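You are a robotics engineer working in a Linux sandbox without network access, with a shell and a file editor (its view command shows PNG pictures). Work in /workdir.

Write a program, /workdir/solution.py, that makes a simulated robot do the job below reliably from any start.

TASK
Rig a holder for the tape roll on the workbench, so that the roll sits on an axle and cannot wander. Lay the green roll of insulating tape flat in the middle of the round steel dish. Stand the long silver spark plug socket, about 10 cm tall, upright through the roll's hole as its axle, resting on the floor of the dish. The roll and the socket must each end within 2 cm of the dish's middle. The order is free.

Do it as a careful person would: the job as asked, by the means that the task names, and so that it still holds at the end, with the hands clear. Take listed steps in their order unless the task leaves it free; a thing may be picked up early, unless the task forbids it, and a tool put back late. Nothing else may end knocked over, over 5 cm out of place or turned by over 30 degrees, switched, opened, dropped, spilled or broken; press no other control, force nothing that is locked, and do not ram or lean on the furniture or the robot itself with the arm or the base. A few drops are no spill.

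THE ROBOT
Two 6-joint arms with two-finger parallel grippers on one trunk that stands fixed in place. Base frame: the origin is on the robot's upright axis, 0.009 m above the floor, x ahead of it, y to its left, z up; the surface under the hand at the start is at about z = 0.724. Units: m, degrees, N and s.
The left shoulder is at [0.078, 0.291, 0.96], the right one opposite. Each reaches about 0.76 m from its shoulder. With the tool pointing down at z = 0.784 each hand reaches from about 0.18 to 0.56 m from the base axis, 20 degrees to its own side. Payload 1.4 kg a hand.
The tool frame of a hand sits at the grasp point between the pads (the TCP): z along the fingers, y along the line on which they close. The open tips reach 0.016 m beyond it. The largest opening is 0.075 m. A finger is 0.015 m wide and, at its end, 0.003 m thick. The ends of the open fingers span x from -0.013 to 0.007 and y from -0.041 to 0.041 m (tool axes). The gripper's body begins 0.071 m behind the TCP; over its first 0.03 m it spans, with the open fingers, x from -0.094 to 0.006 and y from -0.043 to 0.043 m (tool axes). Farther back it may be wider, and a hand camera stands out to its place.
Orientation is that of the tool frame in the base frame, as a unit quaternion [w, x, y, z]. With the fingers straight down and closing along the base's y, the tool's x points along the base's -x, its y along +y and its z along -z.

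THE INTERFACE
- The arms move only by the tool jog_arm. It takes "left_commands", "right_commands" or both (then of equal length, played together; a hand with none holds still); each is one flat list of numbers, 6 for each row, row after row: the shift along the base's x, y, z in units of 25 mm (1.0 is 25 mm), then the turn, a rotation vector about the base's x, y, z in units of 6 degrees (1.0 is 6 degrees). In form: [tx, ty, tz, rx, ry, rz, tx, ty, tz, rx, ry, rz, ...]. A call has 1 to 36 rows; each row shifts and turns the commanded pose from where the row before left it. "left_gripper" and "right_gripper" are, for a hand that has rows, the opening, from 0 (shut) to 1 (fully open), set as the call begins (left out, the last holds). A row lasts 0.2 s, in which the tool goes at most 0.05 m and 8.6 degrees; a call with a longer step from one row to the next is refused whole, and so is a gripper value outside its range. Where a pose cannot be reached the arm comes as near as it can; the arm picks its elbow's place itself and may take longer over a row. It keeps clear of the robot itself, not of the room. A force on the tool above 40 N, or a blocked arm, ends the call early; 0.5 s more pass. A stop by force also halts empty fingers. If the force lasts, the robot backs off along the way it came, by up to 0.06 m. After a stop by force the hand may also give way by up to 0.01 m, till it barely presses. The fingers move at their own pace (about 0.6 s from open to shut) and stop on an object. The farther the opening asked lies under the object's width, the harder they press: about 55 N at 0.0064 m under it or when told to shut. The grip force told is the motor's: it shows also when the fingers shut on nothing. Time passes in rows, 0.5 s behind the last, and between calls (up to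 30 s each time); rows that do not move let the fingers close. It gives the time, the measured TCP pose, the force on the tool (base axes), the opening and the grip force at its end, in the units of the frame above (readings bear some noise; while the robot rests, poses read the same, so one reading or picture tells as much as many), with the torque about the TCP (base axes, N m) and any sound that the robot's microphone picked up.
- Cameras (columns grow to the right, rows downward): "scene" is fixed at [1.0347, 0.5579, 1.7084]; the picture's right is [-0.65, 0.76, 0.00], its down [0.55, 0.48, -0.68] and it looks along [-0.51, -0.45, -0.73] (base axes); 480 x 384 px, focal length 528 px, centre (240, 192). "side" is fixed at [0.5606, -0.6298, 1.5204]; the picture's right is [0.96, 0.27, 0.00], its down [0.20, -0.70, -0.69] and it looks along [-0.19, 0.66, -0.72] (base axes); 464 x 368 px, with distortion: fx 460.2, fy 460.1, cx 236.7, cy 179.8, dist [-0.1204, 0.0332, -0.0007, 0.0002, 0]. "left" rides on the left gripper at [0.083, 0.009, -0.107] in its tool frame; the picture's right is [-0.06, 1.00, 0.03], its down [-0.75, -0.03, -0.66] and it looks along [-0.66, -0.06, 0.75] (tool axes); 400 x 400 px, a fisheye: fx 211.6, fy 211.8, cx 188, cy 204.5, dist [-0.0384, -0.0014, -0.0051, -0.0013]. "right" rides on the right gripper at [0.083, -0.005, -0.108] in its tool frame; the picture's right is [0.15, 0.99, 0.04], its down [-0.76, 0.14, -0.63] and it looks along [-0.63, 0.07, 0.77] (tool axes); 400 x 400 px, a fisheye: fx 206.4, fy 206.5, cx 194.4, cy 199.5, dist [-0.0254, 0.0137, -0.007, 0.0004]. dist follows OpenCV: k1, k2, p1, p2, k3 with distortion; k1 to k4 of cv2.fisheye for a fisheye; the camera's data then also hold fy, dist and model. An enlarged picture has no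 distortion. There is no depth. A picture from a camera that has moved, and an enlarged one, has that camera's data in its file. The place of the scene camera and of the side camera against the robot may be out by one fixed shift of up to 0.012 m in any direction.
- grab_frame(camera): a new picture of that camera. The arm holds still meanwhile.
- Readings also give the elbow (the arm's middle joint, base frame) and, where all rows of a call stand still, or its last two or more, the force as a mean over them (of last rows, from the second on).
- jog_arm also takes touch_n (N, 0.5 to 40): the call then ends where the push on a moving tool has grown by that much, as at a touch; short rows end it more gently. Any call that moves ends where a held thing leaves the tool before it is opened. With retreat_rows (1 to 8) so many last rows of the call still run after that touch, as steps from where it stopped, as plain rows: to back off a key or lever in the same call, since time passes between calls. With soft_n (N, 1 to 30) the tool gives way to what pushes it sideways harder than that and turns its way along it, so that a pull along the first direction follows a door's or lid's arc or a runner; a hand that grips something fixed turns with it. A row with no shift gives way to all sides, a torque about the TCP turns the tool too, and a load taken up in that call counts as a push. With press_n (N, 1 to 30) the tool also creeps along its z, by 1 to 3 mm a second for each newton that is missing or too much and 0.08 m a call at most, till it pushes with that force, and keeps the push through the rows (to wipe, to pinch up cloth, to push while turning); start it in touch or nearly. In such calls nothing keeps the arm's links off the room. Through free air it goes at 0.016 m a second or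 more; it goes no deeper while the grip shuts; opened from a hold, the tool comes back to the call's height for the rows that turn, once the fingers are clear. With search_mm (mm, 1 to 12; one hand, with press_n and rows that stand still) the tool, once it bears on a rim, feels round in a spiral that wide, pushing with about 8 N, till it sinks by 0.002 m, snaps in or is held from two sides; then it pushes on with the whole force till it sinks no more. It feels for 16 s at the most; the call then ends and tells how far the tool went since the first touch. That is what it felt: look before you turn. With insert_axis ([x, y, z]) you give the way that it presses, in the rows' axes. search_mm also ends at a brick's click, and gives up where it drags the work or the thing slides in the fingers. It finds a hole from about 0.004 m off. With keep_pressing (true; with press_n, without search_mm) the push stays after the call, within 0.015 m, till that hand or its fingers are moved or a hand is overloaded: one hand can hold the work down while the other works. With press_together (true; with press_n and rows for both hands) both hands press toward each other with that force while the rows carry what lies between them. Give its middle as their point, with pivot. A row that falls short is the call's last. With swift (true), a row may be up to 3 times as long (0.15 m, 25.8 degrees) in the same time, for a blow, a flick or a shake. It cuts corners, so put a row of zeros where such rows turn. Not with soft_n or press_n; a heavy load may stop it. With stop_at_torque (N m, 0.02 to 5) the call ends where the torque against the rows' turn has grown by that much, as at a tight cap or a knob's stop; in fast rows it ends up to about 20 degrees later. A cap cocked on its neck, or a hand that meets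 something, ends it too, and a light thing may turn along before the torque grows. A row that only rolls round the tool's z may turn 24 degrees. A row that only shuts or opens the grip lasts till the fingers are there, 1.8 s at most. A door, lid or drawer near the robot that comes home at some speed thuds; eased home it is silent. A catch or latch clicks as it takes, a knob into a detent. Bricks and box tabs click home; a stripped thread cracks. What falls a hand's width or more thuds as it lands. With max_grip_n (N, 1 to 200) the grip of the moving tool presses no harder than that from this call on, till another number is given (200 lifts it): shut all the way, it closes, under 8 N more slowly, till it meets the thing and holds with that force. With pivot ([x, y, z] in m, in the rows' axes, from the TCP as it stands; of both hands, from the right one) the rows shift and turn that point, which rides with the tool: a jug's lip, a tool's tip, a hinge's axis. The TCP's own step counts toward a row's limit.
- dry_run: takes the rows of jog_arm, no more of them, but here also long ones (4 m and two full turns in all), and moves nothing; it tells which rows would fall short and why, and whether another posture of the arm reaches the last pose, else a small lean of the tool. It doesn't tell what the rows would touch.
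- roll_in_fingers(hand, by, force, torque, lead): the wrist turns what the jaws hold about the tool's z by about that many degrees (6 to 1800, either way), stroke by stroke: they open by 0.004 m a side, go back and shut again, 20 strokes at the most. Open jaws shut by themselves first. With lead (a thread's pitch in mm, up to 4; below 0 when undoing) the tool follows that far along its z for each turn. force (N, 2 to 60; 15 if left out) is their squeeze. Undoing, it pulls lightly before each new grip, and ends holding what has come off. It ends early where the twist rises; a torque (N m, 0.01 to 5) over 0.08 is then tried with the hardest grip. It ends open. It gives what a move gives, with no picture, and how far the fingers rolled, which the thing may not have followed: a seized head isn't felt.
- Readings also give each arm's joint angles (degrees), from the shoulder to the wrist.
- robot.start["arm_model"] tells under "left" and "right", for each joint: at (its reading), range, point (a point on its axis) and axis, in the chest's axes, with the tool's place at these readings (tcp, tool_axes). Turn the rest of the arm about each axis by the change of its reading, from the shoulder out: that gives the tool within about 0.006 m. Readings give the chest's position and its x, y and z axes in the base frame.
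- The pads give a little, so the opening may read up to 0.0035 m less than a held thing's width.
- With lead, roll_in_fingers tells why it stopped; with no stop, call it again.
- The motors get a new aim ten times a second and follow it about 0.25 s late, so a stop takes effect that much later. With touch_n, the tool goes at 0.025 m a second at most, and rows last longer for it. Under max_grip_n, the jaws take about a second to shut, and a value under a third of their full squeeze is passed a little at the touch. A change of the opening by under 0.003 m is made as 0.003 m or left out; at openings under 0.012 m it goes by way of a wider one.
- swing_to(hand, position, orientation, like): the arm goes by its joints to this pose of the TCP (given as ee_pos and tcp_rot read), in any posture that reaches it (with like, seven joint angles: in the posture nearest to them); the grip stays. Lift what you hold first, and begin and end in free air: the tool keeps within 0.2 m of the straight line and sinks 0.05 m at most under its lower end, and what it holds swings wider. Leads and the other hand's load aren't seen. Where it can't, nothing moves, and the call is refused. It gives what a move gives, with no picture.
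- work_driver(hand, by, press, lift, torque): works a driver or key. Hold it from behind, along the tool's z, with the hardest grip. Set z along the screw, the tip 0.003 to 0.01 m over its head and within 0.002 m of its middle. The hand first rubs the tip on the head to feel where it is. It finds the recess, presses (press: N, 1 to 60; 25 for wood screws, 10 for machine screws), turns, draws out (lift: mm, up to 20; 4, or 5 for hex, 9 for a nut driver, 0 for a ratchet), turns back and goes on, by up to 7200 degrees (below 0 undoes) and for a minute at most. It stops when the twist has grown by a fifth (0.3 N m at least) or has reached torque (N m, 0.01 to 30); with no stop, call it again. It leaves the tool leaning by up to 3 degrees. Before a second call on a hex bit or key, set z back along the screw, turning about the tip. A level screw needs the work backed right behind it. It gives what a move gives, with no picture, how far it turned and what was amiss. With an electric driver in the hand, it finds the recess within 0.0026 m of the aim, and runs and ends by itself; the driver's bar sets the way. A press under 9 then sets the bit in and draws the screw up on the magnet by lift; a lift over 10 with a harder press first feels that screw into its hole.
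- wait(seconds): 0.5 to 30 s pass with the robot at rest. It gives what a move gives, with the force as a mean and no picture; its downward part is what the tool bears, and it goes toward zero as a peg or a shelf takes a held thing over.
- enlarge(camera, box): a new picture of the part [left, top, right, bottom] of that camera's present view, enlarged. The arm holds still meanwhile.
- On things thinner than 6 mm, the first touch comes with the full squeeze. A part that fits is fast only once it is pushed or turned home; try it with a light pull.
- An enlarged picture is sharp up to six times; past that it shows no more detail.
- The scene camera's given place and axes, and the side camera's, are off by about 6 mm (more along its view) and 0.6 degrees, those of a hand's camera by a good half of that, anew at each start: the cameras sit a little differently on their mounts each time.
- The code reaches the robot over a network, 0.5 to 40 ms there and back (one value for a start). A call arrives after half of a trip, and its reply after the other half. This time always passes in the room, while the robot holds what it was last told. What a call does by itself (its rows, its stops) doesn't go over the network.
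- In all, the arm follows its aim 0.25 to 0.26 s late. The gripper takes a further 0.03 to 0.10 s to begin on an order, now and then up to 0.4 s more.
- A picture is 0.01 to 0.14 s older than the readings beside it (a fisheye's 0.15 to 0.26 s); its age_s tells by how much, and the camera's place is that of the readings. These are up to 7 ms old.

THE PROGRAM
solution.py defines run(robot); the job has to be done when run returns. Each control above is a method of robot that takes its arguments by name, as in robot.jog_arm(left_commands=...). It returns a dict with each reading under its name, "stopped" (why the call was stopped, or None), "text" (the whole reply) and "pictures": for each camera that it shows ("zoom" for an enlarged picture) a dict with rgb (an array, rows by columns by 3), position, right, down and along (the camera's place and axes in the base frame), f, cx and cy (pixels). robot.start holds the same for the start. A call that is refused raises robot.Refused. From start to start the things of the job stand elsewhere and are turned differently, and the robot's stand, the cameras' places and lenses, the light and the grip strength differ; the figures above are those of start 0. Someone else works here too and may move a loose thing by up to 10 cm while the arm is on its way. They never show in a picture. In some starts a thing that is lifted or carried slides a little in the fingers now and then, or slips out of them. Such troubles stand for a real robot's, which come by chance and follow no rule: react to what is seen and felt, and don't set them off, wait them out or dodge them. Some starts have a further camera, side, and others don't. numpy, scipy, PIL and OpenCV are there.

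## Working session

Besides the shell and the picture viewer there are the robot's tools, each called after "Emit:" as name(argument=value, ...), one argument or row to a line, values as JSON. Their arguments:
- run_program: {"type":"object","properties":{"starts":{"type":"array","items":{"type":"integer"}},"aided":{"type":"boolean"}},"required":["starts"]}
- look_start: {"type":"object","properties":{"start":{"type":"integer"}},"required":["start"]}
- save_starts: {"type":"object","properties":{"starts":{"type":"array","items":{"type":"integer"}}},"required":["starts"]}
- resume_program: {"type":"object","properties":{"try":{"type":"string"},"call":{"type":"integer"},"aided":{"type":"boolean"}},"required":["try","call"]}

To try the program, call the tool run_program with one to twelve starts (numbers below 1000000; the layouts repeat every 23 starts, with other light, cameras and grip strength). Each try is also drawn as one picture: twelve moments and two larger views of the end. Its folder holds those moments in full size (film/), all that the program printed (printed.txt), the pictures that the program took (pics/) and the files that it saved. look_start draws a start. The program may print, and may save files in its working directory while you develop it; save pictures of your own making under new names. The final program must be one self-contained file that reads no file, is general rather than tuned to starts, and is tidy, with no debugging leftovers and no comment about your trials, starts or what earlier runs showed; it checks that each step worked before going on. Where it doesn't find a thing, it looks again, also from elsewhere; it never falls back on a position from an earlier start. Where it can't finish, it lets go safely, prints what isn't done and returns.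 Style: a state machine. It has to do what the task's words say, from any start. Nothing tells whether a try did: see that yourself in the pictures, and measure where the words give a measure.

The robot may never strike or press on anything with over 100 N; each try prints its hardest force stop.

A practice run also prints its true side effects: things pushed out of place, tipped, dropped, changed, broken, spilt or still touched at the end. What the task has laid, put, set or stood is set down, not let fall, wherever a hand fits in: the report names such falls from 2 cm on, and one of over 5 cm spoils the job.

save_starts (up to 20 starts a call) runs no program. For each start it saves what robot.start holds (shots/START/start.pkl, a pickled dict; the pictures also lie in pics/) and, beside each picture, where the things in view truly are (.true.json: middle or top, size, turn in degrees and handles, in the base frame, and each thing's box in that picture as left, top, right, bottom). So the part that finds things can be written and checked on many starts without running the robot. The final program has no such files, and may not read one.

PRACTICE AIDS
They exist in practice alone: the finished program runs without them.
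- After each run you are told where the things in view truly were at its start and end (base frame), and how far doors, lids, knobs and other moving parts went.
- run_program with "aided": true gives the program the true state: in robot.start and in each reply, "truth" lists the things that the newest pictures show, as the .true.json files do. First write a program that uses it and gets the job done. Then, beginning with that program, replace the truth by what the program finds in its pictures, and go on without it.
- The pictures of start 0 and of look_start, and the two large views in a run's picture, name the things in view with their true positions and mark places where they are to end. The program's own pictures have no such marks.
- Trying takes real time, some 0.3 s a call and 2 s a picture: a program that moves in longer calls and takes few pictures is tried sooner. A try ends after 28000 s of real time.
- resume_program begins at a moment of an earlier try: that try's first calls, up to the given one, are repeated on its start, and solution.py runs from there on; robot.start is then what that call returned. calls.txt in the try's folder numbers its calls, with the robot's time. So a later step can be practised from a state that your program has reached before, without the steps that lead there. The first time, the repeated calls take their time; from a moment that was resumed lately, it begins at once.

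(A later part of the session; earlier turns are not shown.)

```bash
cd /workdir && cat src/c_find.py src/d_hand.py
```

```text
# ---------------------------------------------------------------- finding things in a whole picture

CELL = 0.0025


class Plan:
    """A grid over the bench onto which pictures are laid flat."""

    def __init__(self, middle=(0.5, 0.0), half=(0.5, 1.05)):
        xs, ys = (np.arange(m - h, m + h, CELL) for m, h in zip(middle, half))
        self.points = np.stack(np.meshgrid(xs, ys, [0.0], indexing="ij"), axis=-1)[:, :, 0]

    def lay(self, view, image, z):
        pixels = view.project(self.points + z * UP)
        return sample(image, pixels), view.covers(pixels, 1)

    def peaks(self, score, spacing, count):
        tops = np.argwhere((score == ndimage.maximum_filter(score, int(spacing / CELL))) & (score > 0))
        tops = tops[np.argsort(-score[tuple(tops.T)])[:count]]
        return [(float(score[i, j]), self.points[i, j]) for i, j in tops]


def ring_kernel(inner, outer):
    """Averaging weights over a ring on the plan, and the direction of each from the middle."""
    steps = np.arange(-int(outer / CELL) - 1, int(outer / CELL) + 2) * CELL
    place = steps[:, None] + 1j * steps
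    weights = np.clip((outer - abs(place)) / CELL + 0.5, 0, 1) - np.clip((inner - abs(place)) / CELL + 0.5, 0, 1) * (inner > 0)
    return weights / weights.sum(), np.angle(place)


def ring_mean(image, inner, outer):
    return cv2.filter2D(image.astype(np.float32), -1, ring_kernel(inner, outer)[0])


def ring_least(image, inner, outer):
    """Like ring_mean, but drawn down by the ring's lowest sector."""
    weights, angle = ring_kernel(inner, outer)
    sectors = [weights * np.maximum(np.cos(angle - a), 0) ** 2 for a in np.arange(6) * np.pi / 3]
    means = np.array([cv2.filter2D(image, -1, sector / sector.sum()) for sector in sectors])
    return (means.min(axis=0) + means.mean(axis=0)) / 2


def warmth(view):
    """Red against blue: high on the wooden top, low on steel and on the robot."""
    rgb = cv2.GaussianBlur(view.rgb, (0, 0), 1)
    return (rgb[..., 0] - 0.3 * rgb[..., 1] - 0.7 * rgb[..., 2]) / (rgb.sum(axis=2) + 15)


def greenness(view):
    red, green, blue = cv2.split(np.log(cv2.GaussianBlur(view.rgb, (0, 0), 0.8) + 12))
    return np.minimum(green - red, green - blue)


def tape_scores(plan, view, bench, scale):
    """A ring of the roll's size that is green all round, with less green inside it and outside."""
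    green, seen = plan.lay(view, greenness(view), bench + TAPE_H * scale)
    ring = ring_least(green, CORE_R * scale, TAPE_R * scale)
    beside = 0.7 * ring_mean(green, 0, CORE_R * scale) + 0.3 * ring_mean(green, 1.2 * TAPE_R * scale, 1.7 * TAPE_R * scale)
    return seen * (ring - beside) * np.clip(0.4 + ring / 0.2, 0, 1)


def rim_votes(plan, view, z, radius):
    """For each cell, how much of a level circle round it runs along edges."""
    grey, seen = plan.lay(view, np.log(view.rgb.mean(axis=2) + 10), z)
    slope = ndimage.gaussian_filter(grey, 0.8, order=(1, 0)) + 1j * ndimage.gaussian_filter(grey, 0.8, order=(0, 1))
    grain = seen * slope ** 2 / (abs(slope) ** 2 + 0.05 ** 2)
    weights, angle = ring_kernel(radius - 0.003, radius + 0.003)
    return (cv2.filter2D(grain.real, -1, weights * np.cos(2 * angle))
            + cv2.filter2D(grain.imag, -1, weights * np.sin(2 * angle)))


def dish_scores(plan, view, bench, scale):
    """A rim of the dish's size with grey inside it and wood round it."""
    rim, radius = bench + DISH_H * scale, DISH_R * scale
    warm, seen = plan.lay(view, warmth(view), rim)
    greyer = ring_mean(warm, 1.15 * radius, 1.5 * radius) - ring_mean(warm, 0.6 * radius, 0.95 * radius)
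    votes = rim_votes(plan, view, rim, radius - 0.002) + 0.5 * rim_votes(plan, view, bench + FLOOR_H * scale, FLOOR_R * scale)
    return seen * np.maximum(votes, 0) * np.clip(0.2 + greyer / 0.06, 0, 1)


def socket_scores(plan, view, bench, scale):
    """A dark bore at the socket's height, over two upright edges that end on wood."""
    grey = np.log(view.rgb.mean(axis=2) + 10)
    top, seen = plan.lay(view, grey + 3 * warmth(view), bench + SOCKET_H * scale)
    bore = ring_least(top, 0.0115 * scale, 0.016 * scale) - ring_mean(top, 0, 0.008 * scale)
    away = unit(flat(plan.points - view.eye))
    cells = np.stack(np.meshgrid(np.arange(top.shape[1]), np.arange(top.shape[0])), axis=-1)
    upright = 0
    for height in np.linspace(0.01, 0.095, 8):
        level = plan.lay(view, grey, bench + height * scale)[0]
        slope = ndimage.gaussian_filter(level, 0.7, order=(1, 0)) + 1j * ndimage.gaussian_filter(level, 0.7, order=(0, 1))
        upright -= ((slope * (away[..., 0] - 1j * away[..., 1])) ** 2).real / (abs(slope) ** 2 + 0.02 ** 2) / 8
    aside = away[..., :2] * [1, -1] * SOCKET_R * scale / CELL
    flanks, beside = (np.mean([sample(upright, cells + side * k * aside) for side in (-1, 1)], axis=0) for k in (0.9, 1.8))
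    warm = plan.lay(view, warmth(view), bench)[0]
    wood = np.clip(ring_mean(warm, 0, 0.03) / 0.06, 0.1, 1)
    return seen * wood * np.clip(bore, 0, 1.2) * np.clip(0.2 + flanks - 0.5 * beside, 0, 1.2)


def is_tape(body, view):
    return body.match > 0.42 and body.matches[0] > 0.45


def is_dish(body, view):
    """Rim and floor are there, and the floor is steel like the wall, not dark oil in a tub."""
    floor, wall = (np.median(sample(view.rgb, view.project(body.arc(view.eye, r, h, 2, 4.3, 40, ANY)[0])[None]))
                   for r, h in ((0.6 * FLOOR_R, FLOOR_H), (0.92 * DISH_R, 0.65 * DISH_H)))
    return body.matches[0] > 0.45 and body.matches[1] > 0.3 and floor > 0.5 * wall


def is_socket(body, view):
    return body.match > 0.38 and body.matches[-6:].mean() > 0.65


Kind = namedtuple("Kind", "name radius height weight scores outline passes")
TAPE = Kind("tape roll", TAPE_R, TAPE_H, 0.3, tape_scores, tape_outline, is_tape)
DISH = Kind("dish", DISH_R, DISH_H, None, dish_scores, dish_outline, is_dish)
SOCKET = Kind("socket", SOCKET_R, SOCKET_H, 1.8, socket_scores, socket_outline, is_socket)


class Camera:
    """A camera that can search for a thing and measure it."""

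    TILT = 0.7  # degrees by which its axes may be off
    LEVELS = (0.0,)  # heights to try, against the expected one

    def __init__(self, robot, name):
        self.robot, self.name = robot, name
        self.first_picture = robot.start["pictures"][name]
        self.offset = np.zeros(3)  # its told place against the place that agrees with the things

    def placed(self, picture):
        view = View(picture)
        view.eye = view.eye - self.offset
        return view

    def steady(self):
        """Wait until a picture will agree with the readings."""

    def frame(self):
        self.steady()
        return self.placed(self.robot.grab_frame(camera=self.name)["pictures"][self.name])

    def zoom(self, point, radius):
        self.steady()
        box = self.placed(self.first_picture).box_round(point, radius)
        return self.placed(self.robot.enlarge(camera=self.name, box=box)["pictures"]["zoom"])

    def measure(self, kind, guesses, view=None, depth=0.012):
        """The thing at one of these guesses, or None."""
        view = view or self.zoom(guesses[0].at(kind.height / 2), np.hypot(kind.radius, kind.height / 2) + 0.025)
        fits = [fit(view, kind.outline, guess, 0.005, self.TILT, depth) for guess in guesses]
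        return max((body for body in fits if kind.passes(body, view)), key=lambda body: body.match, default=None)

    def search(self, kind, plan, floor, scale, tries, depth=0.012):
        """The thing at one of the likeliest places of the plan, or None."""
        view = self.frame()
        ranked = sorted(((score, Body(place + z * UP, UP, scale)) for z in np.add(floor, self.LEVELS)
                         for score, place in plan.peaks(kind.scores(plan, view, z, scale), 0.03 + kind.radius, tries)),
                        key=lambda entry: -entry[0])
        guesses = [guess for _, guess in ranked]
        for _ in range(tries):
            if not guesses:
                break
            top = guesses[0].at(kind.height)
            alike = [g for g in guesses if norm(at_height(view.eye, g.at(kind.height), top[2]) - top) < kind.radius]
            body = self.measure(kind, alike[:4], depth=depth)
            if body:
                return body
            guesses = [g for g in guesses if g not in alike]
        return None


# ---------------------------------------------------------------- arms

JAW_OPEN = 0.075

# Balls that enclose fingers, gripper, wrist and camera stalk: x, y (to either side), z in tool axes, and radius.
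HAND_BALLS = np.array([
    (0.0, 0.040, 0.008, 0.008), (-0.006, 0.041, -0.015, 0.013), (-0.012, 0.040, -0.045, 0.020),
    (-0.050, 0.040, -0.055, 0.022), (-0.006, 0.062, -0.070, 0.014), (-0.045, 0.058, -0.075, 0.018),
    (-0.080, 0.058, -0.075, 0.018), (-0.015, 0.025, -0.088, 0.025), (-0.044, 0.0, -0.120, 0.040),
    (-0.044, 0.0, -0.170, 0.040), (-0.044, 0.0, -0.220, 0.050), (0.020, 0.005, -0.125, 0.013),
    (0.045, 0.005, -0.122, 0.013), (0.070, 0.005, -0.120, 0.013)])


class Trouble(Exception):
    """A step has not worked; the state machine looks again and plans anew."""


class Hand(Camera):
    """One arm with its camera. Its poses are the readings as corrected by what that camera has seen."""

    TILT = 3.0
    LEVELS = np.linspace(-0.036, 0.036, 7)
    JOINTS = [0, 1, 3, 4, 5, 6]
    PLAY = np.radians([0.2, 0.7, 0.4, 0.4, 0.2, 0.25])  # lead that a joint needs to overcome its friction
    STIFFNESS = np.array([80.0, 80.0, 80.0, 10.0, 10.0, 10.0])  # N m per radian

    def __init__(self, robot, name):
        super().__init__(robot, name)
        self.reading, self.at_rest = robot.start, True
        model = robot.start["arm_model"][name]
        chest, axes = np.array(robot.start["chest position"]), np.array(robot.start["chest axes"])
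        self.q_model = np.radians(model["at"])[self.JOINTS]
        self.limits = np.radians(model["range"])[self.JOINTS]
        self.pivots = chest + np.array(model["point"])[self.JOINTS] @ axes
        self.hinges = unit(np.array(model["axis"])[self.JOINTS] @ axes)
        self.p_model = chest + np.array(model["tcp"]) @ axes
        self.r_model = Rotation.from_matrix((np.array(model["tool_axes"]) @ axes).T).as_matrix()
        self.base = self.pivots[0]
        self.skew = np.eye(3)  # the true hand against its reading, in tool axes
        self.lead = np.zeros(6)  # the joints' command against their reading
        self.slack, self.trim = np.zeros(6), np.zeros(6)  # its parts for friction and for what else resists
        self.load = 0.0
        self.home = (self.pos, self.rot)
        first = View(self.first_picture)
        fingers = fit(first, finger_outline(self.rot, self.opening), Body(self.pos), 0.003, 0.01)
        self.lens = (first.eye - (fingers.foot if fingers.match > 0.45 else self.pos)) @ self.rot
        self.lens_axes = first.axes @ self.rot
        self.balls = np.vstack([HAND_BALLS, HAND_BALLS * [1, -1, 1, 1], np.r_[self.lens - 0.014 * self.lens_axes[2], 0.014]])

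    @property
    def pos(self):
        return self.reading[self.name + "_ee_pos"] - self.offset

    @property
    def rot(self):
        return Rotation.from_quat(np.roll(self.reading[self.name + "_tcp_rot"], -1)).as_matrix() @ self.skew

    @property
    def opening(self):
        return self.reading[self.name + "_opening"]

    def heading_to(self, point):
        way = point - self.base
        return np.degrees(np.arctan2(way[..., 1], way[..., 0]))

    def hang(self, rot):
        """How far the hand's lowest point lies under the TCP."""
        return np.max(self.balls[:, 3] - rot[..., 2, :] @ self.balls[:, :3].T, axis=-1)

    def placed(self, picture):
        view = View(picture)
        view.eye, view.axes = self.pos + self.rot @ self.lens, self.lens_axes @ self.rot.T
        return view

    def steady(self):
        if not self.at_rest:
            self.reading, self.at_rest = self.robot.wait(seconds=0.5), True

    def forward(self, q):
        """TCP places and orientations for rows of joint angles, and each joint's lever for a weight."""
        rot, shift = np.tile(np.eye(3), (len(q), 1, 1)), np.zeros((len(q), 3))
        pivots, hinges = [], []
        for j in range(6):
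            pivots.append(rot @ self.pivots[j] + shift)
            hinges.append(rot @ self.hinges[j])
            step = turn(hinges[j] * (q[:, j] - self.q_model[j])[:, None])
            rot, shift = step @ rot, np.einsum("nij,nj->ni", step, shift - pivots[j]) + pivots[j]
        pos = rot @ self.p_model + shift
        levers = np.cross(hinges, pos - np.array(pivots))[..., 2].T
        return pos - self.offset, rot @ self.r_model @ self.skew, levers

    def inverse(self, pos, rot):
        """Joint angles for rows of poses, and the reach (m) that each leaves to spare."""
        yaw, pitch, _, _, swing, roll = self.hinges
        base, shoulder, elbow, wrist, fork, flange = self.pivots
        knuckle = flange + roll * ((fork - flange) @ roll)
        change = rot @ self.skew.T @ self.r_model.T
        reach = pos + self.offset + change @ (knuckle - self.p_model) - base
        heading = angle_about(yaw, knuckle - base, reach)
        roll_now, swing_rolled, reach = (turned(yaw, -heading, v) for v in (change @ roll, change @ swing, reach))
        swing_now = unit(np.cross(pitch, roll_now)) * np.sign(swing @ np.cross(pitch, roll))
        dip = angle_about(pitch, swing, swing_now)
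        span = base + reach + turned(pitch, dip, wrist - knuckle) - shoulder
        upper, fore = elbow - shoulder, wrist - elbow
        cosine = (norm(span) ** 2 - upper @ upper - fore @ fore) / (2 * norm(upper) * norm(fore))
        bend = np.arccos(np.clip(cosine, -1, 1)) - angle_about(pitch, upper, fore)
        lift = angle_about(pitch, upper + turned(pitch, bend, fore), span)
        q = self.q_model + np.stack([heading, lift, bend, dip - lift - bend,
                                     angle_about(swing_now, turned(pitch, dip, roll), roll_now),
                                     angle_about(roll_now, swing_now, swing_rolled)], axis=1)
        q = (q + np.pi) % (2 * np.pi) - np.pi
        room = np.minimum(q - self.limits[:, 0], self.limits[:, 1] - q).min(axis=1)
        return q, np.minimum(norm(upper) + norm(fore) - 0.009 - norm(span), 0.15 * (room - 0.06))

    def jog(self, rows, **options):
        options[self.name + "_commands"] = [float(x) for x in np.ravel(rows)]
        self.reading, self.at_rest = self.robot.jog_arm(**options), False
        reason = self.reading["stopped"] or next((key for key in self.reading if "out of reach" in key), None)
        if reason:
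            self.lead, self.slack, self.trim = np.zeros((3, 6))
            raise Trouble(f"the {self.name} arm stopped short: {reason}")

    def move(self, pos, rot, speed=0.15):
        """One eased move round the shoulder. Each joint is led by its play and by its sag under the load."""
        sweep = angle_about(UP, self.pos - self.base, pos - self.base)
        back = turn(-sweep * UP)
        twist = turn_between(self.rot, back @ rot)
        count = int(1 + max(norm(pos - self.pos) / (0.2 * speed), np.degrees(norm(twist) + abs(sweep)) / 5))
        ease = (1 - np.cos(np.linspace(0, np.pi, count + 1))) / 2
        spokes = np.outer(1 - ease, self.pos - self.base) + np.outer(ease, back @ (pos - self.base))
        path, spare = self.inverse(self.base + turned(UP, sweep * ease, spokes),
                                   turn(np.outer(sweep * ease, UP)) @ turn(np.outer(ease, twist)) @ self.rot)
        if spare[-1] < -0.003:
            raise Trouble(f"the {self.name} arm cannot reach there")
        bias = self.trim + self.load * self.forward(path)[2] / self.STIFFNESS
        bias += np.outer(1 - ease, self.lead - self.slack - bias[0])
        leads = [self.lead]
        for way, extra in zip(np.diff(path, axis=0), bias[1:]):
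            self.slack = self.slack + np.minimum(way ** 2 / 2e-5, 1) * (np.sign(way) * self.PLAY - self.slack)
            leads.append(self.slack + extra)
        places, axes, _ = self.forward(path + leads)
        rows = np.hstack([np.diff(places, axis=0) / 0.025, np.degrees(turn_between(axes[:-1], axes[1:])) / 6])
        parts = 1 + np.maximum(norm(rows[:, :3]) / 1.95, norm(rows[:, 3:]) / 1.4).astype(int)
        rows = np.repeat(rows / parts[:, None], parts, axis=0)
        for first in range(0, len(rows), 36):
            self.jog(rows[first:first + 36])
        short = path[-1] - self.inverse(self.pos[None], self.rot[None])[0][0]
        self.lead = leads[-1] + short
        slack = np.clip(self.slack + short, -self.PLAY, self.PLAY)
        slack += 0.6 * (self.slack - slack) * (np.abs(path[-1] - path[0] - short) > np.radians(0.15))
        self.slack, self.trim = slack, self.trim + self.slack + short - slack

    def settle(self, pos, rot, across=0.0015, tries=4):
        """Move, and correct until the hand is that near as seen from above."""
        for _ in range(tries):
            self.move(pos, rot)
            if apart(pos, self.pos) < across and abs(pos[2] - self.pos[2]) < 0.005:
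                break

    def lower(self, pos, rot):
        """Go down in short steps until there or until something bears the hand; tell the height that is left."""
        stalls = 0
        for _ in range(40):
            gap = self.pos[2] - pos[2]
            if gap < 0.001 or stalls == (2 if gap < 0.035 else 3):
                break
            self.move(self.within_reach(pos + UP * max(gap - 0.007, -0.001), rot), rot)
            stalls = stalls + 1 if self.pos[2] - pos[2] > gap - 0.0012 else 0
        return self.pos[2] - pos[2]

    def within_reach(self, pos, rot):
        """The nearest place toward the shoulder that the hand reaches in this orientation."""
        places = pos + np.outer(np.arange(0, 0.2, 0.001), unit(flat(self.base - pos)))
        return places[np.argmax(self.inverse(places, np.tile(rot, (len(places), 1, 1)))[1] > -0.002)]

    def grip(self, opening, load=0.0, **options):
        """Open or shut the jaws, and from now on reckon with that load."""
        self.jog(np.zeros((7, 6)), **{self.name + "_gripper": opening}, **options)
        self.load, self.trim = load, np.zeros(6)
```

```bash
cd /workdir && cat src/e_plan.py src/f_job.py; cat dev/spy.py dev/build.sh
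```

```text
# ---------------------------------------------------------------- choosing arm, lean and heading

SHELF = np.array([0.18, 0.425, 0.865])  # front, half width and top of the shelf that bears the arms
LEANS, SWINGS = np.arange(0.0, 63, 2), np.arange(-90.0, 91, 6)
TILTS = np.arange(0.0, 11, 2)  # by which the roll may be tipped as it is laid down
RELAY = 1.2  # the cost of handling a thing twice

Job = namedtuple("Job", "cost kind hand onward spot")  # onward: the goal's cost for each lean; spot: None for the dish


def cheapest(jobs):
    return min(jobs, key=lambda job: job.cost)


def without(things, *kinds):
    return {kind: body for kind, body in things.items() if kind not in kinds}


def room_at(points, things):
    """Distance from each point to the nearest thing or to the robot's shelf."""
    gaps = [norm(np.maximum(np.abs(points) - SHELF, 0)) - 0.008]
    for kind, body in things.items():
        beside, above = apart(points, body.foot) - kind.radius * body.scale, points[..., 2] - body.at(kind.height)[2]
        gaps.append(np.hypot(np.maximum(beside, 0), np.maximum(above, 0)))
    return np.min(gaps, axis=0)


def strain(hand, pos, rot, things):
    """The cost of each pose in a grid of leans by swings: it grows as reach or room run out."""
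    shape, pos, rot = pos.shape[:2], pos.reshape(-1, 3), rot.reshape(-1, 3, 3)
    balls = pos[:, None] + hand.balls[:, :3] @ np.swapaxes(rot, 1, 2)
    room = np.min(np.minimum(room_at(balls, things), apart(balls, hand.base) - 0.06) - hand.balls[:, 3], axis=1)
    spare, spare_above = (hand.inverse(pos + rise * UP, rot)[1] for rise in (0.0, 0.08))
    lack = np.maximum(1 - np.array([spare, spare_above, room]) / 0.035, 0) ** 2
    cost = [1, 0.3, 1] @ lack + 200 * np.maximum(-spare, 0) + 400 * np.maximum(0.008 - room, 0)
    return cost.reshape(shape) + 0.3 * (SWINGS / 90) ** 2


def grasps(hand, kind, body, things):
    """Places, orientations and costs of the grasps on an upright thing, leans by swings."""
    rot = tool_axes(hand.heading_to(body.foot) + SWINGS, LEANS[:, None])
    if kind is TAPE:
        height = hand.hang(rot) + 0.004
        pos = body.foot + height[..., None] * UP - flat(0.008 * rot[..., 2])
        tips = height + rot[..., 2, :] @ [0.006, 0, 0.014]
        shallow = (np.maximum(tips - 0.005, 0) / 0.005) ** 2
    else:
        pos, shallow = body.at(SOCKET_H - 0.022) - flat(0.004 * rot[..., 2]), 0
    return pos, rot, strain(hand, pos, rot, things) + shallow + 0.15 * ((LEANS[:, None] - 28) / 30) ** 2


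def lean_costs(hand, kind, body, things):
    return grasps(hand, kind, body, without(things, kind))[2].min(axis=1)


def pick_costs(hand, kind, things):
    return lean_costs(hand, kind, things[kind], things)


def dish_costs(hand, kind, things):
    """For each lean of the grasp, the cost of bringing the thing to the dish's middle."""
    dish = things[DISH]
    costs = lean_costs(hand, kind, Body(dish.at(SEAT_H), UP, dish.scale), without(things, DISH, TAPE))
    if kind is SOCKET:
        return costs
    return np.min([np.interp(LEANS + tilt, LEANS, costs) + 0.06 * tilt for tilt in TILTS], axis=0)


def bare_spots(view, things):
    """Places among the things, and so on the bench, with how much of each is not seen to be bare wood."""
    a, b, c = (things[kind].foot for kind in (DISH, TAPE, SOCKET))
    spots = np.array([a + flat(u * (b - a) + v * (c - a)) / 8 + [ahead, 0, 0]
                      for u in range(9) for v in range(9 - u) for ahead in (0.0, 0.06)])
    disc = np.vstack([turned(UP, np.arange(12) * np.pi / 6, [r, 0, 0]) for r in (0.015, 0.03, 0.045)])
    warm = sample(warmth(view), view.project(spots[:, None] + disc))
    return list(zip(spots, np.mean(warm < 0.4 * np.median(warm), axis=1)))


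def plan_job(kind, hands, things, view):
    """The next carry on the cheapest way to bring that thing into the dish."""
    def carry(kind, starts, ends, spot=None):
        return cheapest(Job(np.min(a + b), kind, hand, b, spot) for hand, a, b in zip(hands, starts, ends))

    def direct(things):
        return carry(kind, *([costs(hand, kind, things) for hand in hands] for costs in (pick_costs, dish_costs)))

    def at_best(things):
        ends = (min(costs(hand, kind, things).min() for hand in hands) for costs in (pick_costs, dish_costs))
        return min(direct(things).cost, sum(ends) + RELAY)

    def detours(moved, rest):
        starts = [pick_costs(hand, moved, things) for hand in hands]
        for spot, clutter in bare_spots(view, things):
            if room_at(spot, without(things, moved)) > moved.radius + 0.03:
                then = {**things, moved: Body(spot, UP, things[moved].scale)}
                job = carry(moved, starts, [pick_costs(hand, moved, then) for hand in hands], spot)
                yield job._replace(cost=job.cost + RELAY + 2 * clutter + rest(then))

    best = direct(things)
    if best.cost > RELAY:
        best = cheapest([best, *detours(kind, lambda then: direct(then).cost)])
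    if kind is TAPE and best.cost > at_best(without(things, SOCKET)) + 2 * RELAY:
        best = cheapest([best, *detours(SOCKET, lambda then: at_best(then) + RELAY)])
    return best


# ---------------------------------------------------------------- the job

class State(Enum):
    SURVEY = auto()
    DECIDE = auto()
    PICK = auto()
    SET_ASIDE = auto()
    LAY = auto()
    INSERT = auto()
    WITHDRAW = auto()
    GIVE_UP = auto()
    END = auto()


class Rigging:
    """The state machine. Each state is the method of its name and returns the next state."""

    MAX_SETBACKS, MAX_CARRIES = 10, 14
    CENTRED = 0.016  # from the dish's middle; leaves a margin for the cameras

    def __init__(self, robot):
        self.robot = robot
        self.hands = [Hand(robot, name) for name in ("left", "right")]
        self.cameras = [Camera(robot, name) for name in ("scene", "side") if name in robot.start["pictures"]]
        self.bench = self.scale = None
        self.things = {}
        self.job = None
        self.held = None  # the carried thing, in tool axes
        self.carries = 0
        self.setbacks = []

    def run(self):
        state = State.SURVEY
        while state is not State.END:
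            try:
                state = getattr(self, state.name.lower())()
            except (Trouble, self.robot.Refused) as trouble:
                print(f"{state.name}: {trouble}")
                self.setbacks.append(trouble)
                state = State.WITHDRAW if len(self.setbacks) < self.MAX_SETBACKS else State.GIVE_UP

    # ---- states

    def survey(self):
        """Find all that is not in the hand, if need be from other viewpoints."""
        missing = [kind for kind in (DISH, TAPE, SOCKET) if not (self.held and kind is self.job.kind)]
        for cameras in self.viewpoints():
            if self.bench or self.gauge(cameras):
                missing = [kind for kind in missing if not self.locate(kind, cameras)]
            if not missing:
                return State.DECIDE
        print("Not found:", ", ".join(kind.name for kind in missing))
        self.things = without(self.things, *missing)
        return State.GIVE_UP

    def decide(self):
        if not self.held:
            if not self.undone():
                print("Done: the roll lies in the middle of the dish and the socket stands through it.")
                return State.END
            self.carries += 1
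            if self.carries > self.MAX_CARRIES:
                return State.GIVE_UP
            kind = SOCKET if self.in_dish(self.things[TAPE].foot) else TAPE
            self.job = plan_job(kind, self.hands, self.things, self.cameras[0].frame())
            return State.PICK
        if self.job.spot is not None:
            return State.SET_ASIDE
        return State.LAY if self.job.kind is TAPE else State.INSERT

    def pick(self):
        kind, hand = self.job.kind, self.job.hand
        body = self.things[kind]
        for other in self.hands:
            if other is not hand:
                self.park(other)
        self.find_from_above(kind, self.best_grasp()[1])
        pos, rot = self.best_grasp()
        self.travel(hand, pos, rot)
        self.watch_neighbours(pos, kind)
        hover = max(0.05, body.at(kind.height)[2] + 0.06 - (pos + rot @ hand.lens)[2], 0.07 * (kind is SOCKET))
        hand.move(hand.within_reach(pos + hover * UP, rot), rot)
        self.align(kind)
        if apart(hand.within_reach(pos, rot), pos) > 0.01:
            raise Trouble(f"the {kind.name} is out of this grasp's reach")
        hand.settle(hand.within_reach(pos + 0.04 * UP, rot), rot, 0.002)
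        if hand.lower(pos, rot) > 0.008:
            raise Trouble(f"the fingers did not get down round the {kind.name}")
        hand.grip(0.0, kind.weight * self.scale ** 3, max_grip_n=30 if kind is TAPE else 200)
        self.held = body.gripped(hand.pos, hand.rot)
        self.check_grip()
        self.rise(hand)
        self.check_grip()
        return State.DECIDE

    def set_aside(self):
        """Put the held thing on a bare spot, for another grasp or to clear the way."""
        hand = self.job.hand
        pos, rot = self.stance(self.job.spot, without(self.things, self.job.kind))
        self.travel(hand, pos, rot)
        self.watch_neighbours(pos)
        hand.settle(hand.within_reach(pos + 0.03 * UP, rot), rot, 0.005)
        self.set_down(pos, rot, 0.02)
        return State.WITHDRAW

    def lay(self):
        hand, seat = self.job.hand, self.things[DISH].at(SEAT_H)
        pos, rot = self.come_over_dish(TILTS)
        hand.move(hand.within_reach(pos + 0.075 * UP, rot), rot)
        self.align(DISH)
        pos, rot = self.stance(seat, without(self.things, TAPE, DISH), TILTS)
        hand.settle(hand.within_reach(pos + 0.04 * UP, rot), rot, 0.003)
        self.set_down(pos, rot, 0.012)
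        return State.WITHDRAW

    def insert(self):
        hand, seat = self.job.hand, self.things[DISH].at(SEAT_H)
        rot = self.come_over_dish()[1]
        tape = self.things[TAPE]

        def pose(foot):
            upright = turn(np.cross(rot @ self.held.axis, UP)) @ rot
            return foot - upright @ self.held.foot, upright

        hole = tape.at(TAPE_H)
        for _ in range(4):
            for height in (0.035, 0.014):
                pos, upright = pose(hole + height * UP)
                hand.settle(hand.within_reach(pos, upright), upright, 0.003)
                self.measure_socket_and_roll()
            hand.settle(*pose(hole + 0.008 * UP), 0.001)
            if hand.lower(*pose(tape.at(0.4 * TAPE_H))) < 0.005:
                break
        else:
            raise Trouble("the socket does not go into the roll's hole")
        seat = self.things[DISH].at(SEAT_H)
        if apart(seat, hole) < 0.006:
            seat = tape.foot
        else:
            pos, upright = pose(seat + 0.006 * UP)
            for step in np.linspace(hand.pos, hand.within_reach(pos, upright), 2 + int(apart(seat, hole) / 0.005))[1:]:
                hand.move(step, upright)
        self.set_down(*pose(seat), 0.008)
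        return State.WITHDRAW

    def withdraw(self):
        """Take the working hand up and out of the cameras' way."""
        if self.job:
            hand = self.job.hand
            if self.held and self.grip_holds():
                self.travel(hand, *self.stance(self.things[self.job.kind].foot, {}))
            else:
                self.held = None
                if hand.opening < 0.9 * JAW_OPEN:
                    hand.grip(1.0)
                self.travel(hand, *hand.home)
        return State.SURVEY

    def give_up(self):
        try:
            if self.held and self.grip_holds():
                self.job = self.job._replace(spot=self.things[self.job.kind].foot)
                self.set_aside()
            self.withdraw()
        except (Trouble, self.robot.Refused) as trouble:
            print(f"GIVE_UP: {trouble}")
        print("Not done:", "; ".join(self.undone() or ["the result could not be confirmed"]))
        return State.END

    # ---- looking

    def viewpoints(self):
        """Cameras to search with: as the arms stand, then with each hand in turn looking round."""
        yield self.cameras
        for hand in self.hands:
            self.park(hand)
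        for hand in self.hands:
            for outward in (40, 0, -35, 70):
                self.park(hand, outward)
                yield [*self.cameras, hand]
            self.park(hand)

    def gauge(self, cameras):
        """The bench's height and the things' scale, from how large the roll looks."""
        level = self.hands[0].base[2] - 0.16
        seen = {camera: camera.search(TAPE, Plan(), level, level / BENCH_H, 3, depth=0.1) for camera in cameras}
        seen = {camera: body for camera, body in seen.items() if body}
        if not seen:
            return False
        self.scale = np.mean([body.eye[2] / (BENCH_H + (body.eye - body.foot)[2] / body.scale) for body in seen.values()])
        self.bench = BENCH_H * self.scale
        feet = {camera: body.eye + (body.foot - body.eye) * self.scale / body.scale for camera, body in seen.items()}
        self.things[TAPE] = Body(flat(np.mean(list(feet.values()), axis=0)) + self.bench * UP, UP, self.scale)
        for camera, foot in feet.items():
            camera.offset += foot - self.things[TAPE].foot
        return True

    def locate(self, kind, cameras):
        """Look where the thing was, then everywhere."""
        def sightings():
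            if kind in self.things:
                yield from (camera.measure(kind, [self.things[kind]]) for camera in cameras)
            yield from (camera.search(kind, Plan(), self.bench, self.scale, 5) for camera in cameras)

        body = next(filter(None, sightings()), None)
        if body:
            self.things[kind] = self.resting(kind, body)
        return body is not None

    def resting(self, kind, body):
        """The body, moved along its line of sight to the height of what it stands on."""
        def foot_on(floor):
            return flat(at_height(body.eye, body.at(kind.height), floor + kind.height * self.scale)) + floor * UP

        seated = foot_on(self.bench + SEAT_H * self.scale)
        return Body(seated if kind is not DISH and self.in_dish(seated) else foot_on(self.bench), UP, self.scale)

    def in_dish(self, point):
        return DISH in self.things and apart(point, self.things[DISH].foot) < FLOOR_R * self.scale

    def undone(self):
        def near(a, b, distance):
            return a in self.things and b in self.things and apart(self.things[a].foot, self.things[b].foot) < distance

        goals = {"the roll is not in the middle of the dish": near(TAPE, DISH, self.CENTRED),
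                 "the socket does not stand through it there": near(SOCKET, DISH, self.CENTRED) and near(SOCKET, TAPE, 0.012)}
        return [text for text, reached in goals.items() if not reached]

    def find_from_above(self, kind, rot):
        """Bring the thing into the hand camera's view, and correct the hand's pose by it."""
        hand, known = self.job.hand, self.things[kind]
        sight = rot @ hand.lens_axes[2]
        places = flat(known.foot - np.outer(np.arange(0, 0.3, 0.01), unit(flat(sight)))) + self.cruising(hand, rot) * UP
        in_view = unit(known.at(kind.height / 2) - places - rot @ hand.lens) @ sight > np.cos(np.radians(36))
        self.travel(hand, places[np.argmax(in_view)], rot)
        body = hand.search(kind, Plan(known.foot[:2], (0.16, 0.16)), known.foot[2], self.scale, 2)
        self.correct(kind, body, 0.045)

    def align(self, kind, view=None):
        """Correct the hand's pose by a close look at the thing."""
        hand, known = self.job.hand, self.things[kind]
        body = (hand.measure(kind, [known], view)
                or hand.search(kind, Plan(known.foot[:2], (0.12, 0.12)), known.foot[2], self.scale, 1))
        self.correct(kind, body, 0.022)

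    def correct(self, kind, body, leeway):
        """Make the hand's pose agree with its view of a thing that stands upright at a known place."""
        hand = self.job.hand
        if not body:
            raise Trouble(f"the hand's camera does not find the {kind.name}")
        level = turn(np.cross(body.axis, UP) @ hand.rot * (0.5 if kind is SOCKET else 1.0))
        error = hand.pos + hand.rot @ level @ body.gripped(hand.pos, hand.rot).at(kind.height) - self.things[kind].at(kind.height)
        if norm(error) > leeway:
            raise Trouble(f"the {kind.name} is not where it was")
        hand.skew, hand.offset = hand.skew @ level, hand.offset + error

    def watch_neighbours(self, place, *others):
        """Before the hand goes down, see that nothing near has been moved."""
        for kind, known in without(self.things, self.job.kind, *others).items():
            if apart(known.foot, place) < 0.28 + kind.radius and self.locate(kind, self.cameras):
                if apart(known.foot, self.things[kind].foot) > 0.015:
                    raise Trouble(f"the {kind.name} is not where it was")

    def measure_socket_and_roll(self):
        """From one picture: the roll's place, the dish's middle against it, and how the socket sits in the fingers."""
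        hand = self.job.hand
        self.check_grip()
        top, bottom = self.held.carried(hand.pos, hand.rot).at(SOCKET_H), self.things[TAPE].foot
        view = hand.zoom((top + bottom) / 2, norm(top - bottom) / 2 + 0.015)
        self.align(TAPE, view)
        view = hand.placed(view.picture)
        dish = hand.measure(DISH, [self.things[DISH]], view)
        if dish:
            self.things[DISH] = self.resting(DISH, dish)
        known = self.held.carried(hand.pos, hand.rot)
        socket = max((fit(view, shaft_outline, known.moved(np.r_[-slide * known.axis, 0, 0, 0]), 0.004, 3)
                      for slide in (0.0, 0.01)), key=lambda body: body.match)
        if socket.match < 0.4:
            raise Trouble("the socket is not seen in the fingers")
        self.held = socket.gripped(hand.pos, hand.rot)

    # ---- moving

    def cruising(self, hand, rot):
        """The TCP's height at which hand and load pass over the things."""
        return self.bench + SOCKET_H * self.scale + 0.045 + hand.hang(rot) if self.bench else hand.base[2] + 0.08

    def rise(self, hand):
        for _ in range(2):
            height = self.cruising(hand, hand.rot)
            if hand.pos[2] < height - 0.012:
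                hand.move(hand.within_reach(flat(hand.pos) + height * UP, hand.rot), hand.rot, 0.1)

    def travel(self, hand, pos, rot):
        """Rise, then go over the things to above that place."""
        self.rise(hand)
        hand.move(hand.within_reach(flat(pos) + max(pos[2], self.cruising(hand, rot)) * UP, rot), rot)

    def park(self, hand, outward=40):
        heading = np.sign(hand.base[1]) * outward
        rot = tool_axes(heading, 20)
        pos = flat(hand.base) + turn(np.radians(heading) * UP) @ [0.28, 0, self.cruising(hand, rot) + 0.09]
        if norm(hand.pos - pos) > 0.03:
            self.travel(hand, pos, rot)

    def best_grasp(self):
        kind = self.job.kind
        pos, rot, cost = grasps(self.job.hand, kind, self.things[kind], without(self.things, kind))
        best = np.unravel_index(np.argmin(cost + self.job.onward[:, None]), cost.shape)
        return pos[best], rot[best]

    def stance(self, foot, things, tilts=np.zeros(1)):
        """The best pose of the hand that stands the held thing there."""
        hand = self.job.hand
        lean = np.degrees(np.arctan2(-self.held.axis[0], -self.held.axis[2]))
        rot = tool_axes(hand.heading_to(foot) + SWINGS, lean + tilts[:, None])
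        pos = foot - rot @ self.held.foot
        scraping = np.maximum(self.bench + 0.003 + hand.hang(rot) - pos[..., 2], 0) * (tilts[:, None] > 0)
        cost = strain(hand, pos, rot, things) + 0.1 * tilts[:, None] + 500 * scraping
        best = np.unravel_index(np.argmin(cost), cost.shape)
        return pos[best], rot[best]

    def come_over_dish(self, *tilts):
        """Find the dish with the hand's camera and go above it; tell the pose that ends in its middle."""
        seat, things = self.things[DISH].at(SEAT_H), without(self.things, self.job.kind, TAPE, DISH)
        self.find_from_above(DISH, self.stance(seat, things, *tilts)[1])
        self.watch_neighbours(seat, TAPE, DISH)
        pos, rot = self.stance(seat, things, *tilts)
        if apart(self.job.hand.within_reach(pos, rot), pos) > (0.015 if self.job.kind is TAPE else 0.003):
            self.job = self.job._replace(spot=self.things[self.job.kind].foot)
            raise Trouble("the dish is out of this grasp's reach")
        self.travel(self.job.hand, pos, rot)
        self.check_grip()
        return pos, rot

    def set_down(self, pos, rot, doubt):
        """Lower the held thing until it is borne, near the height expected, and only then let go."""
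        hand = self.job.hand
        gap = hand.lower(pos - doubt * UP, rot) - doubt
        self.check_grip()
        if gap > doubt:
            raise Trouble(f"the {self.job.kind.name} has come to rest too high")
        self.things[self.job.kind] = Body(self.held.carried(flat(hand.pos) + pos[2] * UP, hand.rot).foot, UP, self.scale)
        self.held = None
        hand.grip(1.0)

    def grip_holds(self):
        return -0.008 < self.job.hand.opening - 2 * self.job.kind.radius * self.scale < 0.003

    def check_grip(self):
        if not self.grip_holds():
            raise Trouble(f"the {self.job.kind.name} is not in the fingers")


def run(robot):
    Rigging(robot).run()


# ======== development wrapper
import pickle, time, traceback
_run=run
NOSIDE=False
def instrument(pr,T):
    np.set_printoptions(precision=4,suppress=True,linewidth=220)
    mm=lambda v:(np.asarray(v)*1000).round(1)
    def wrap(cls,name,after=None,before=None):
        f=getattr(cls,name)
        def g(*a,**k):
            if before: before(*a,**k)
            r=f(*a,**k)
            if after: after(r,*a,**k)
            return r
        setattr(cls,name,g)
    tr=lambda:' '.join(f"{n[0]}{T[n]['centre']}t{T[n].get('tilt')}" for n in('insulating tape','steel parts dish','spark plug socket') if n in T)
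    for st in State:
        if st is not State.END: wrap(Rigging,st.name.lower(),before=lambda s,st=st:pr('==',st.name,tr()))
    wrap(Rigging,'survey',lambda r,s:pr(' things',{k.name:(b.foot.round(3),b.axis.round(2)) if b.axis[2]<.999 else b.foot.round(3) for k,b in s.things.items()},s.scale))
    wrap(Rigging,'decide',lambda r,s:s.job and r is State.PICK and pr(' job',round(s.job.cost,2),s.job.kind.name,s.job.hand.name,s.job.spot))
    wrap(Hand,'move',lambda r,s,p,R,*a,**k:pr('      mv',s.name[0],p.round(3),'lean %.0f'%np.degrees(np.arccos(-R[2,2])),mm(s.pos-p),np.degrees(turn_between(R,s.rot)).round(1),s.reading[s.name+'_contact_force'],s.opening))
    wrap(Hand,'lower',lambda r,s,*a,**k:pr('  lower gap',mm(r),tr()))
    wrap(Hand,'grip',lambda r,s,*a,**k:pr('  grip',s.opening))
    wrap(Rigging,'correct',lambda r,s,k,*a:pr('  correct',k.name,'offset',mm(s.job.hand.offset),'skew',np.degrees(turn_between(np.eye(3),s.job.hand.skew)).round(1)))
    wrap(Rigging,'measure_socket_and_roll',lambda r,s:pr('  held',mm(s.held.foot),s.held.axis.round(3),'foot-hole',mm(s.held.carried(s.job.hand.pos,s.job.hand.rot).foot-s.things[TAPE].at(TAPE_H)),'tape-dish',mm(s.things[TAPE].foot-s.things[DISH].foot),tr()))
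    G=Camera.measure.__globals__; of=G['fit']
    def f2(view,o,g,*a,**k):
        b=of(view,o,g,*a,**k); pr('    fit',o.__name__[:6],'%.2f'%b.match,b.matches.round(2)[:11],'at',b.foot.round(3),'moved',mm(b.foot-g.foot).round(0),np.degrees(b.axis[:2]).round(1)); FITS.append((view,o,g,b)); return b
    G['fit']=f2
FITS=[]
def run(robot):
    T={}; rec=[]; F=open('log.txt','w')
    def pr(*a): print(f'{len(rec):3d}',*a,file=F); F.flush()
    def upd(r):
        for t in r.get('truth',[]): T[t['name']]=t
    upd(robot.start)
    class Spy:
        start=dict(robot.start); Refused=robot.Refused
        if NOSIDE: start['pictures']={k:v for k,v in start['pictures'].items() if k!='side'}
        def __getattr__(s,n):
            f=getattr(robot,n)
            def g(**k):
                r=f(**k); upd(r); rec.append((n,k,r if n in('grab_frame','enlarge') else {a:b for a,b in r.items() if a!='pictures'}))
                odd=[x for x in r if x not in robot.start and x!='truth' and 'mean' not in x]
                if r.get('stopped') or (odd and n=='jog_arm'): pr('  !!',r.get('stopped'),{x:r[x] for x in odd})
                return r
            return g
    instrument(pr,T)
    import builtins
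    globals()['print']=lambda *a,**k:(builtins.print(*a,**k),None if k else pr('PRINT',*a))
    try: _run(Spy())
    finally:
        for n,k,r in rec:
            for p in r.get('pictures',{}).values(): p['rgb']=cv2.imencode('.png',p['rgb'])[1]
        pickle.dump((Spy.start,rec),open('rec.pkl','wb'))
#!/bin/sh
cd /workdir; cat src/[a-y]_*.py > solution.py
[ "$1" = dev ] && cat dev/spy.py >> solution.py
[ "$1" = noside ] && sed 's/^NOSIDE=False/NOSIDE=True/' dev/spy.py >> solution.py
python -c "import ast;ast.parse(open('/workdir/solution.py').read())"; wc -l solution.py
```

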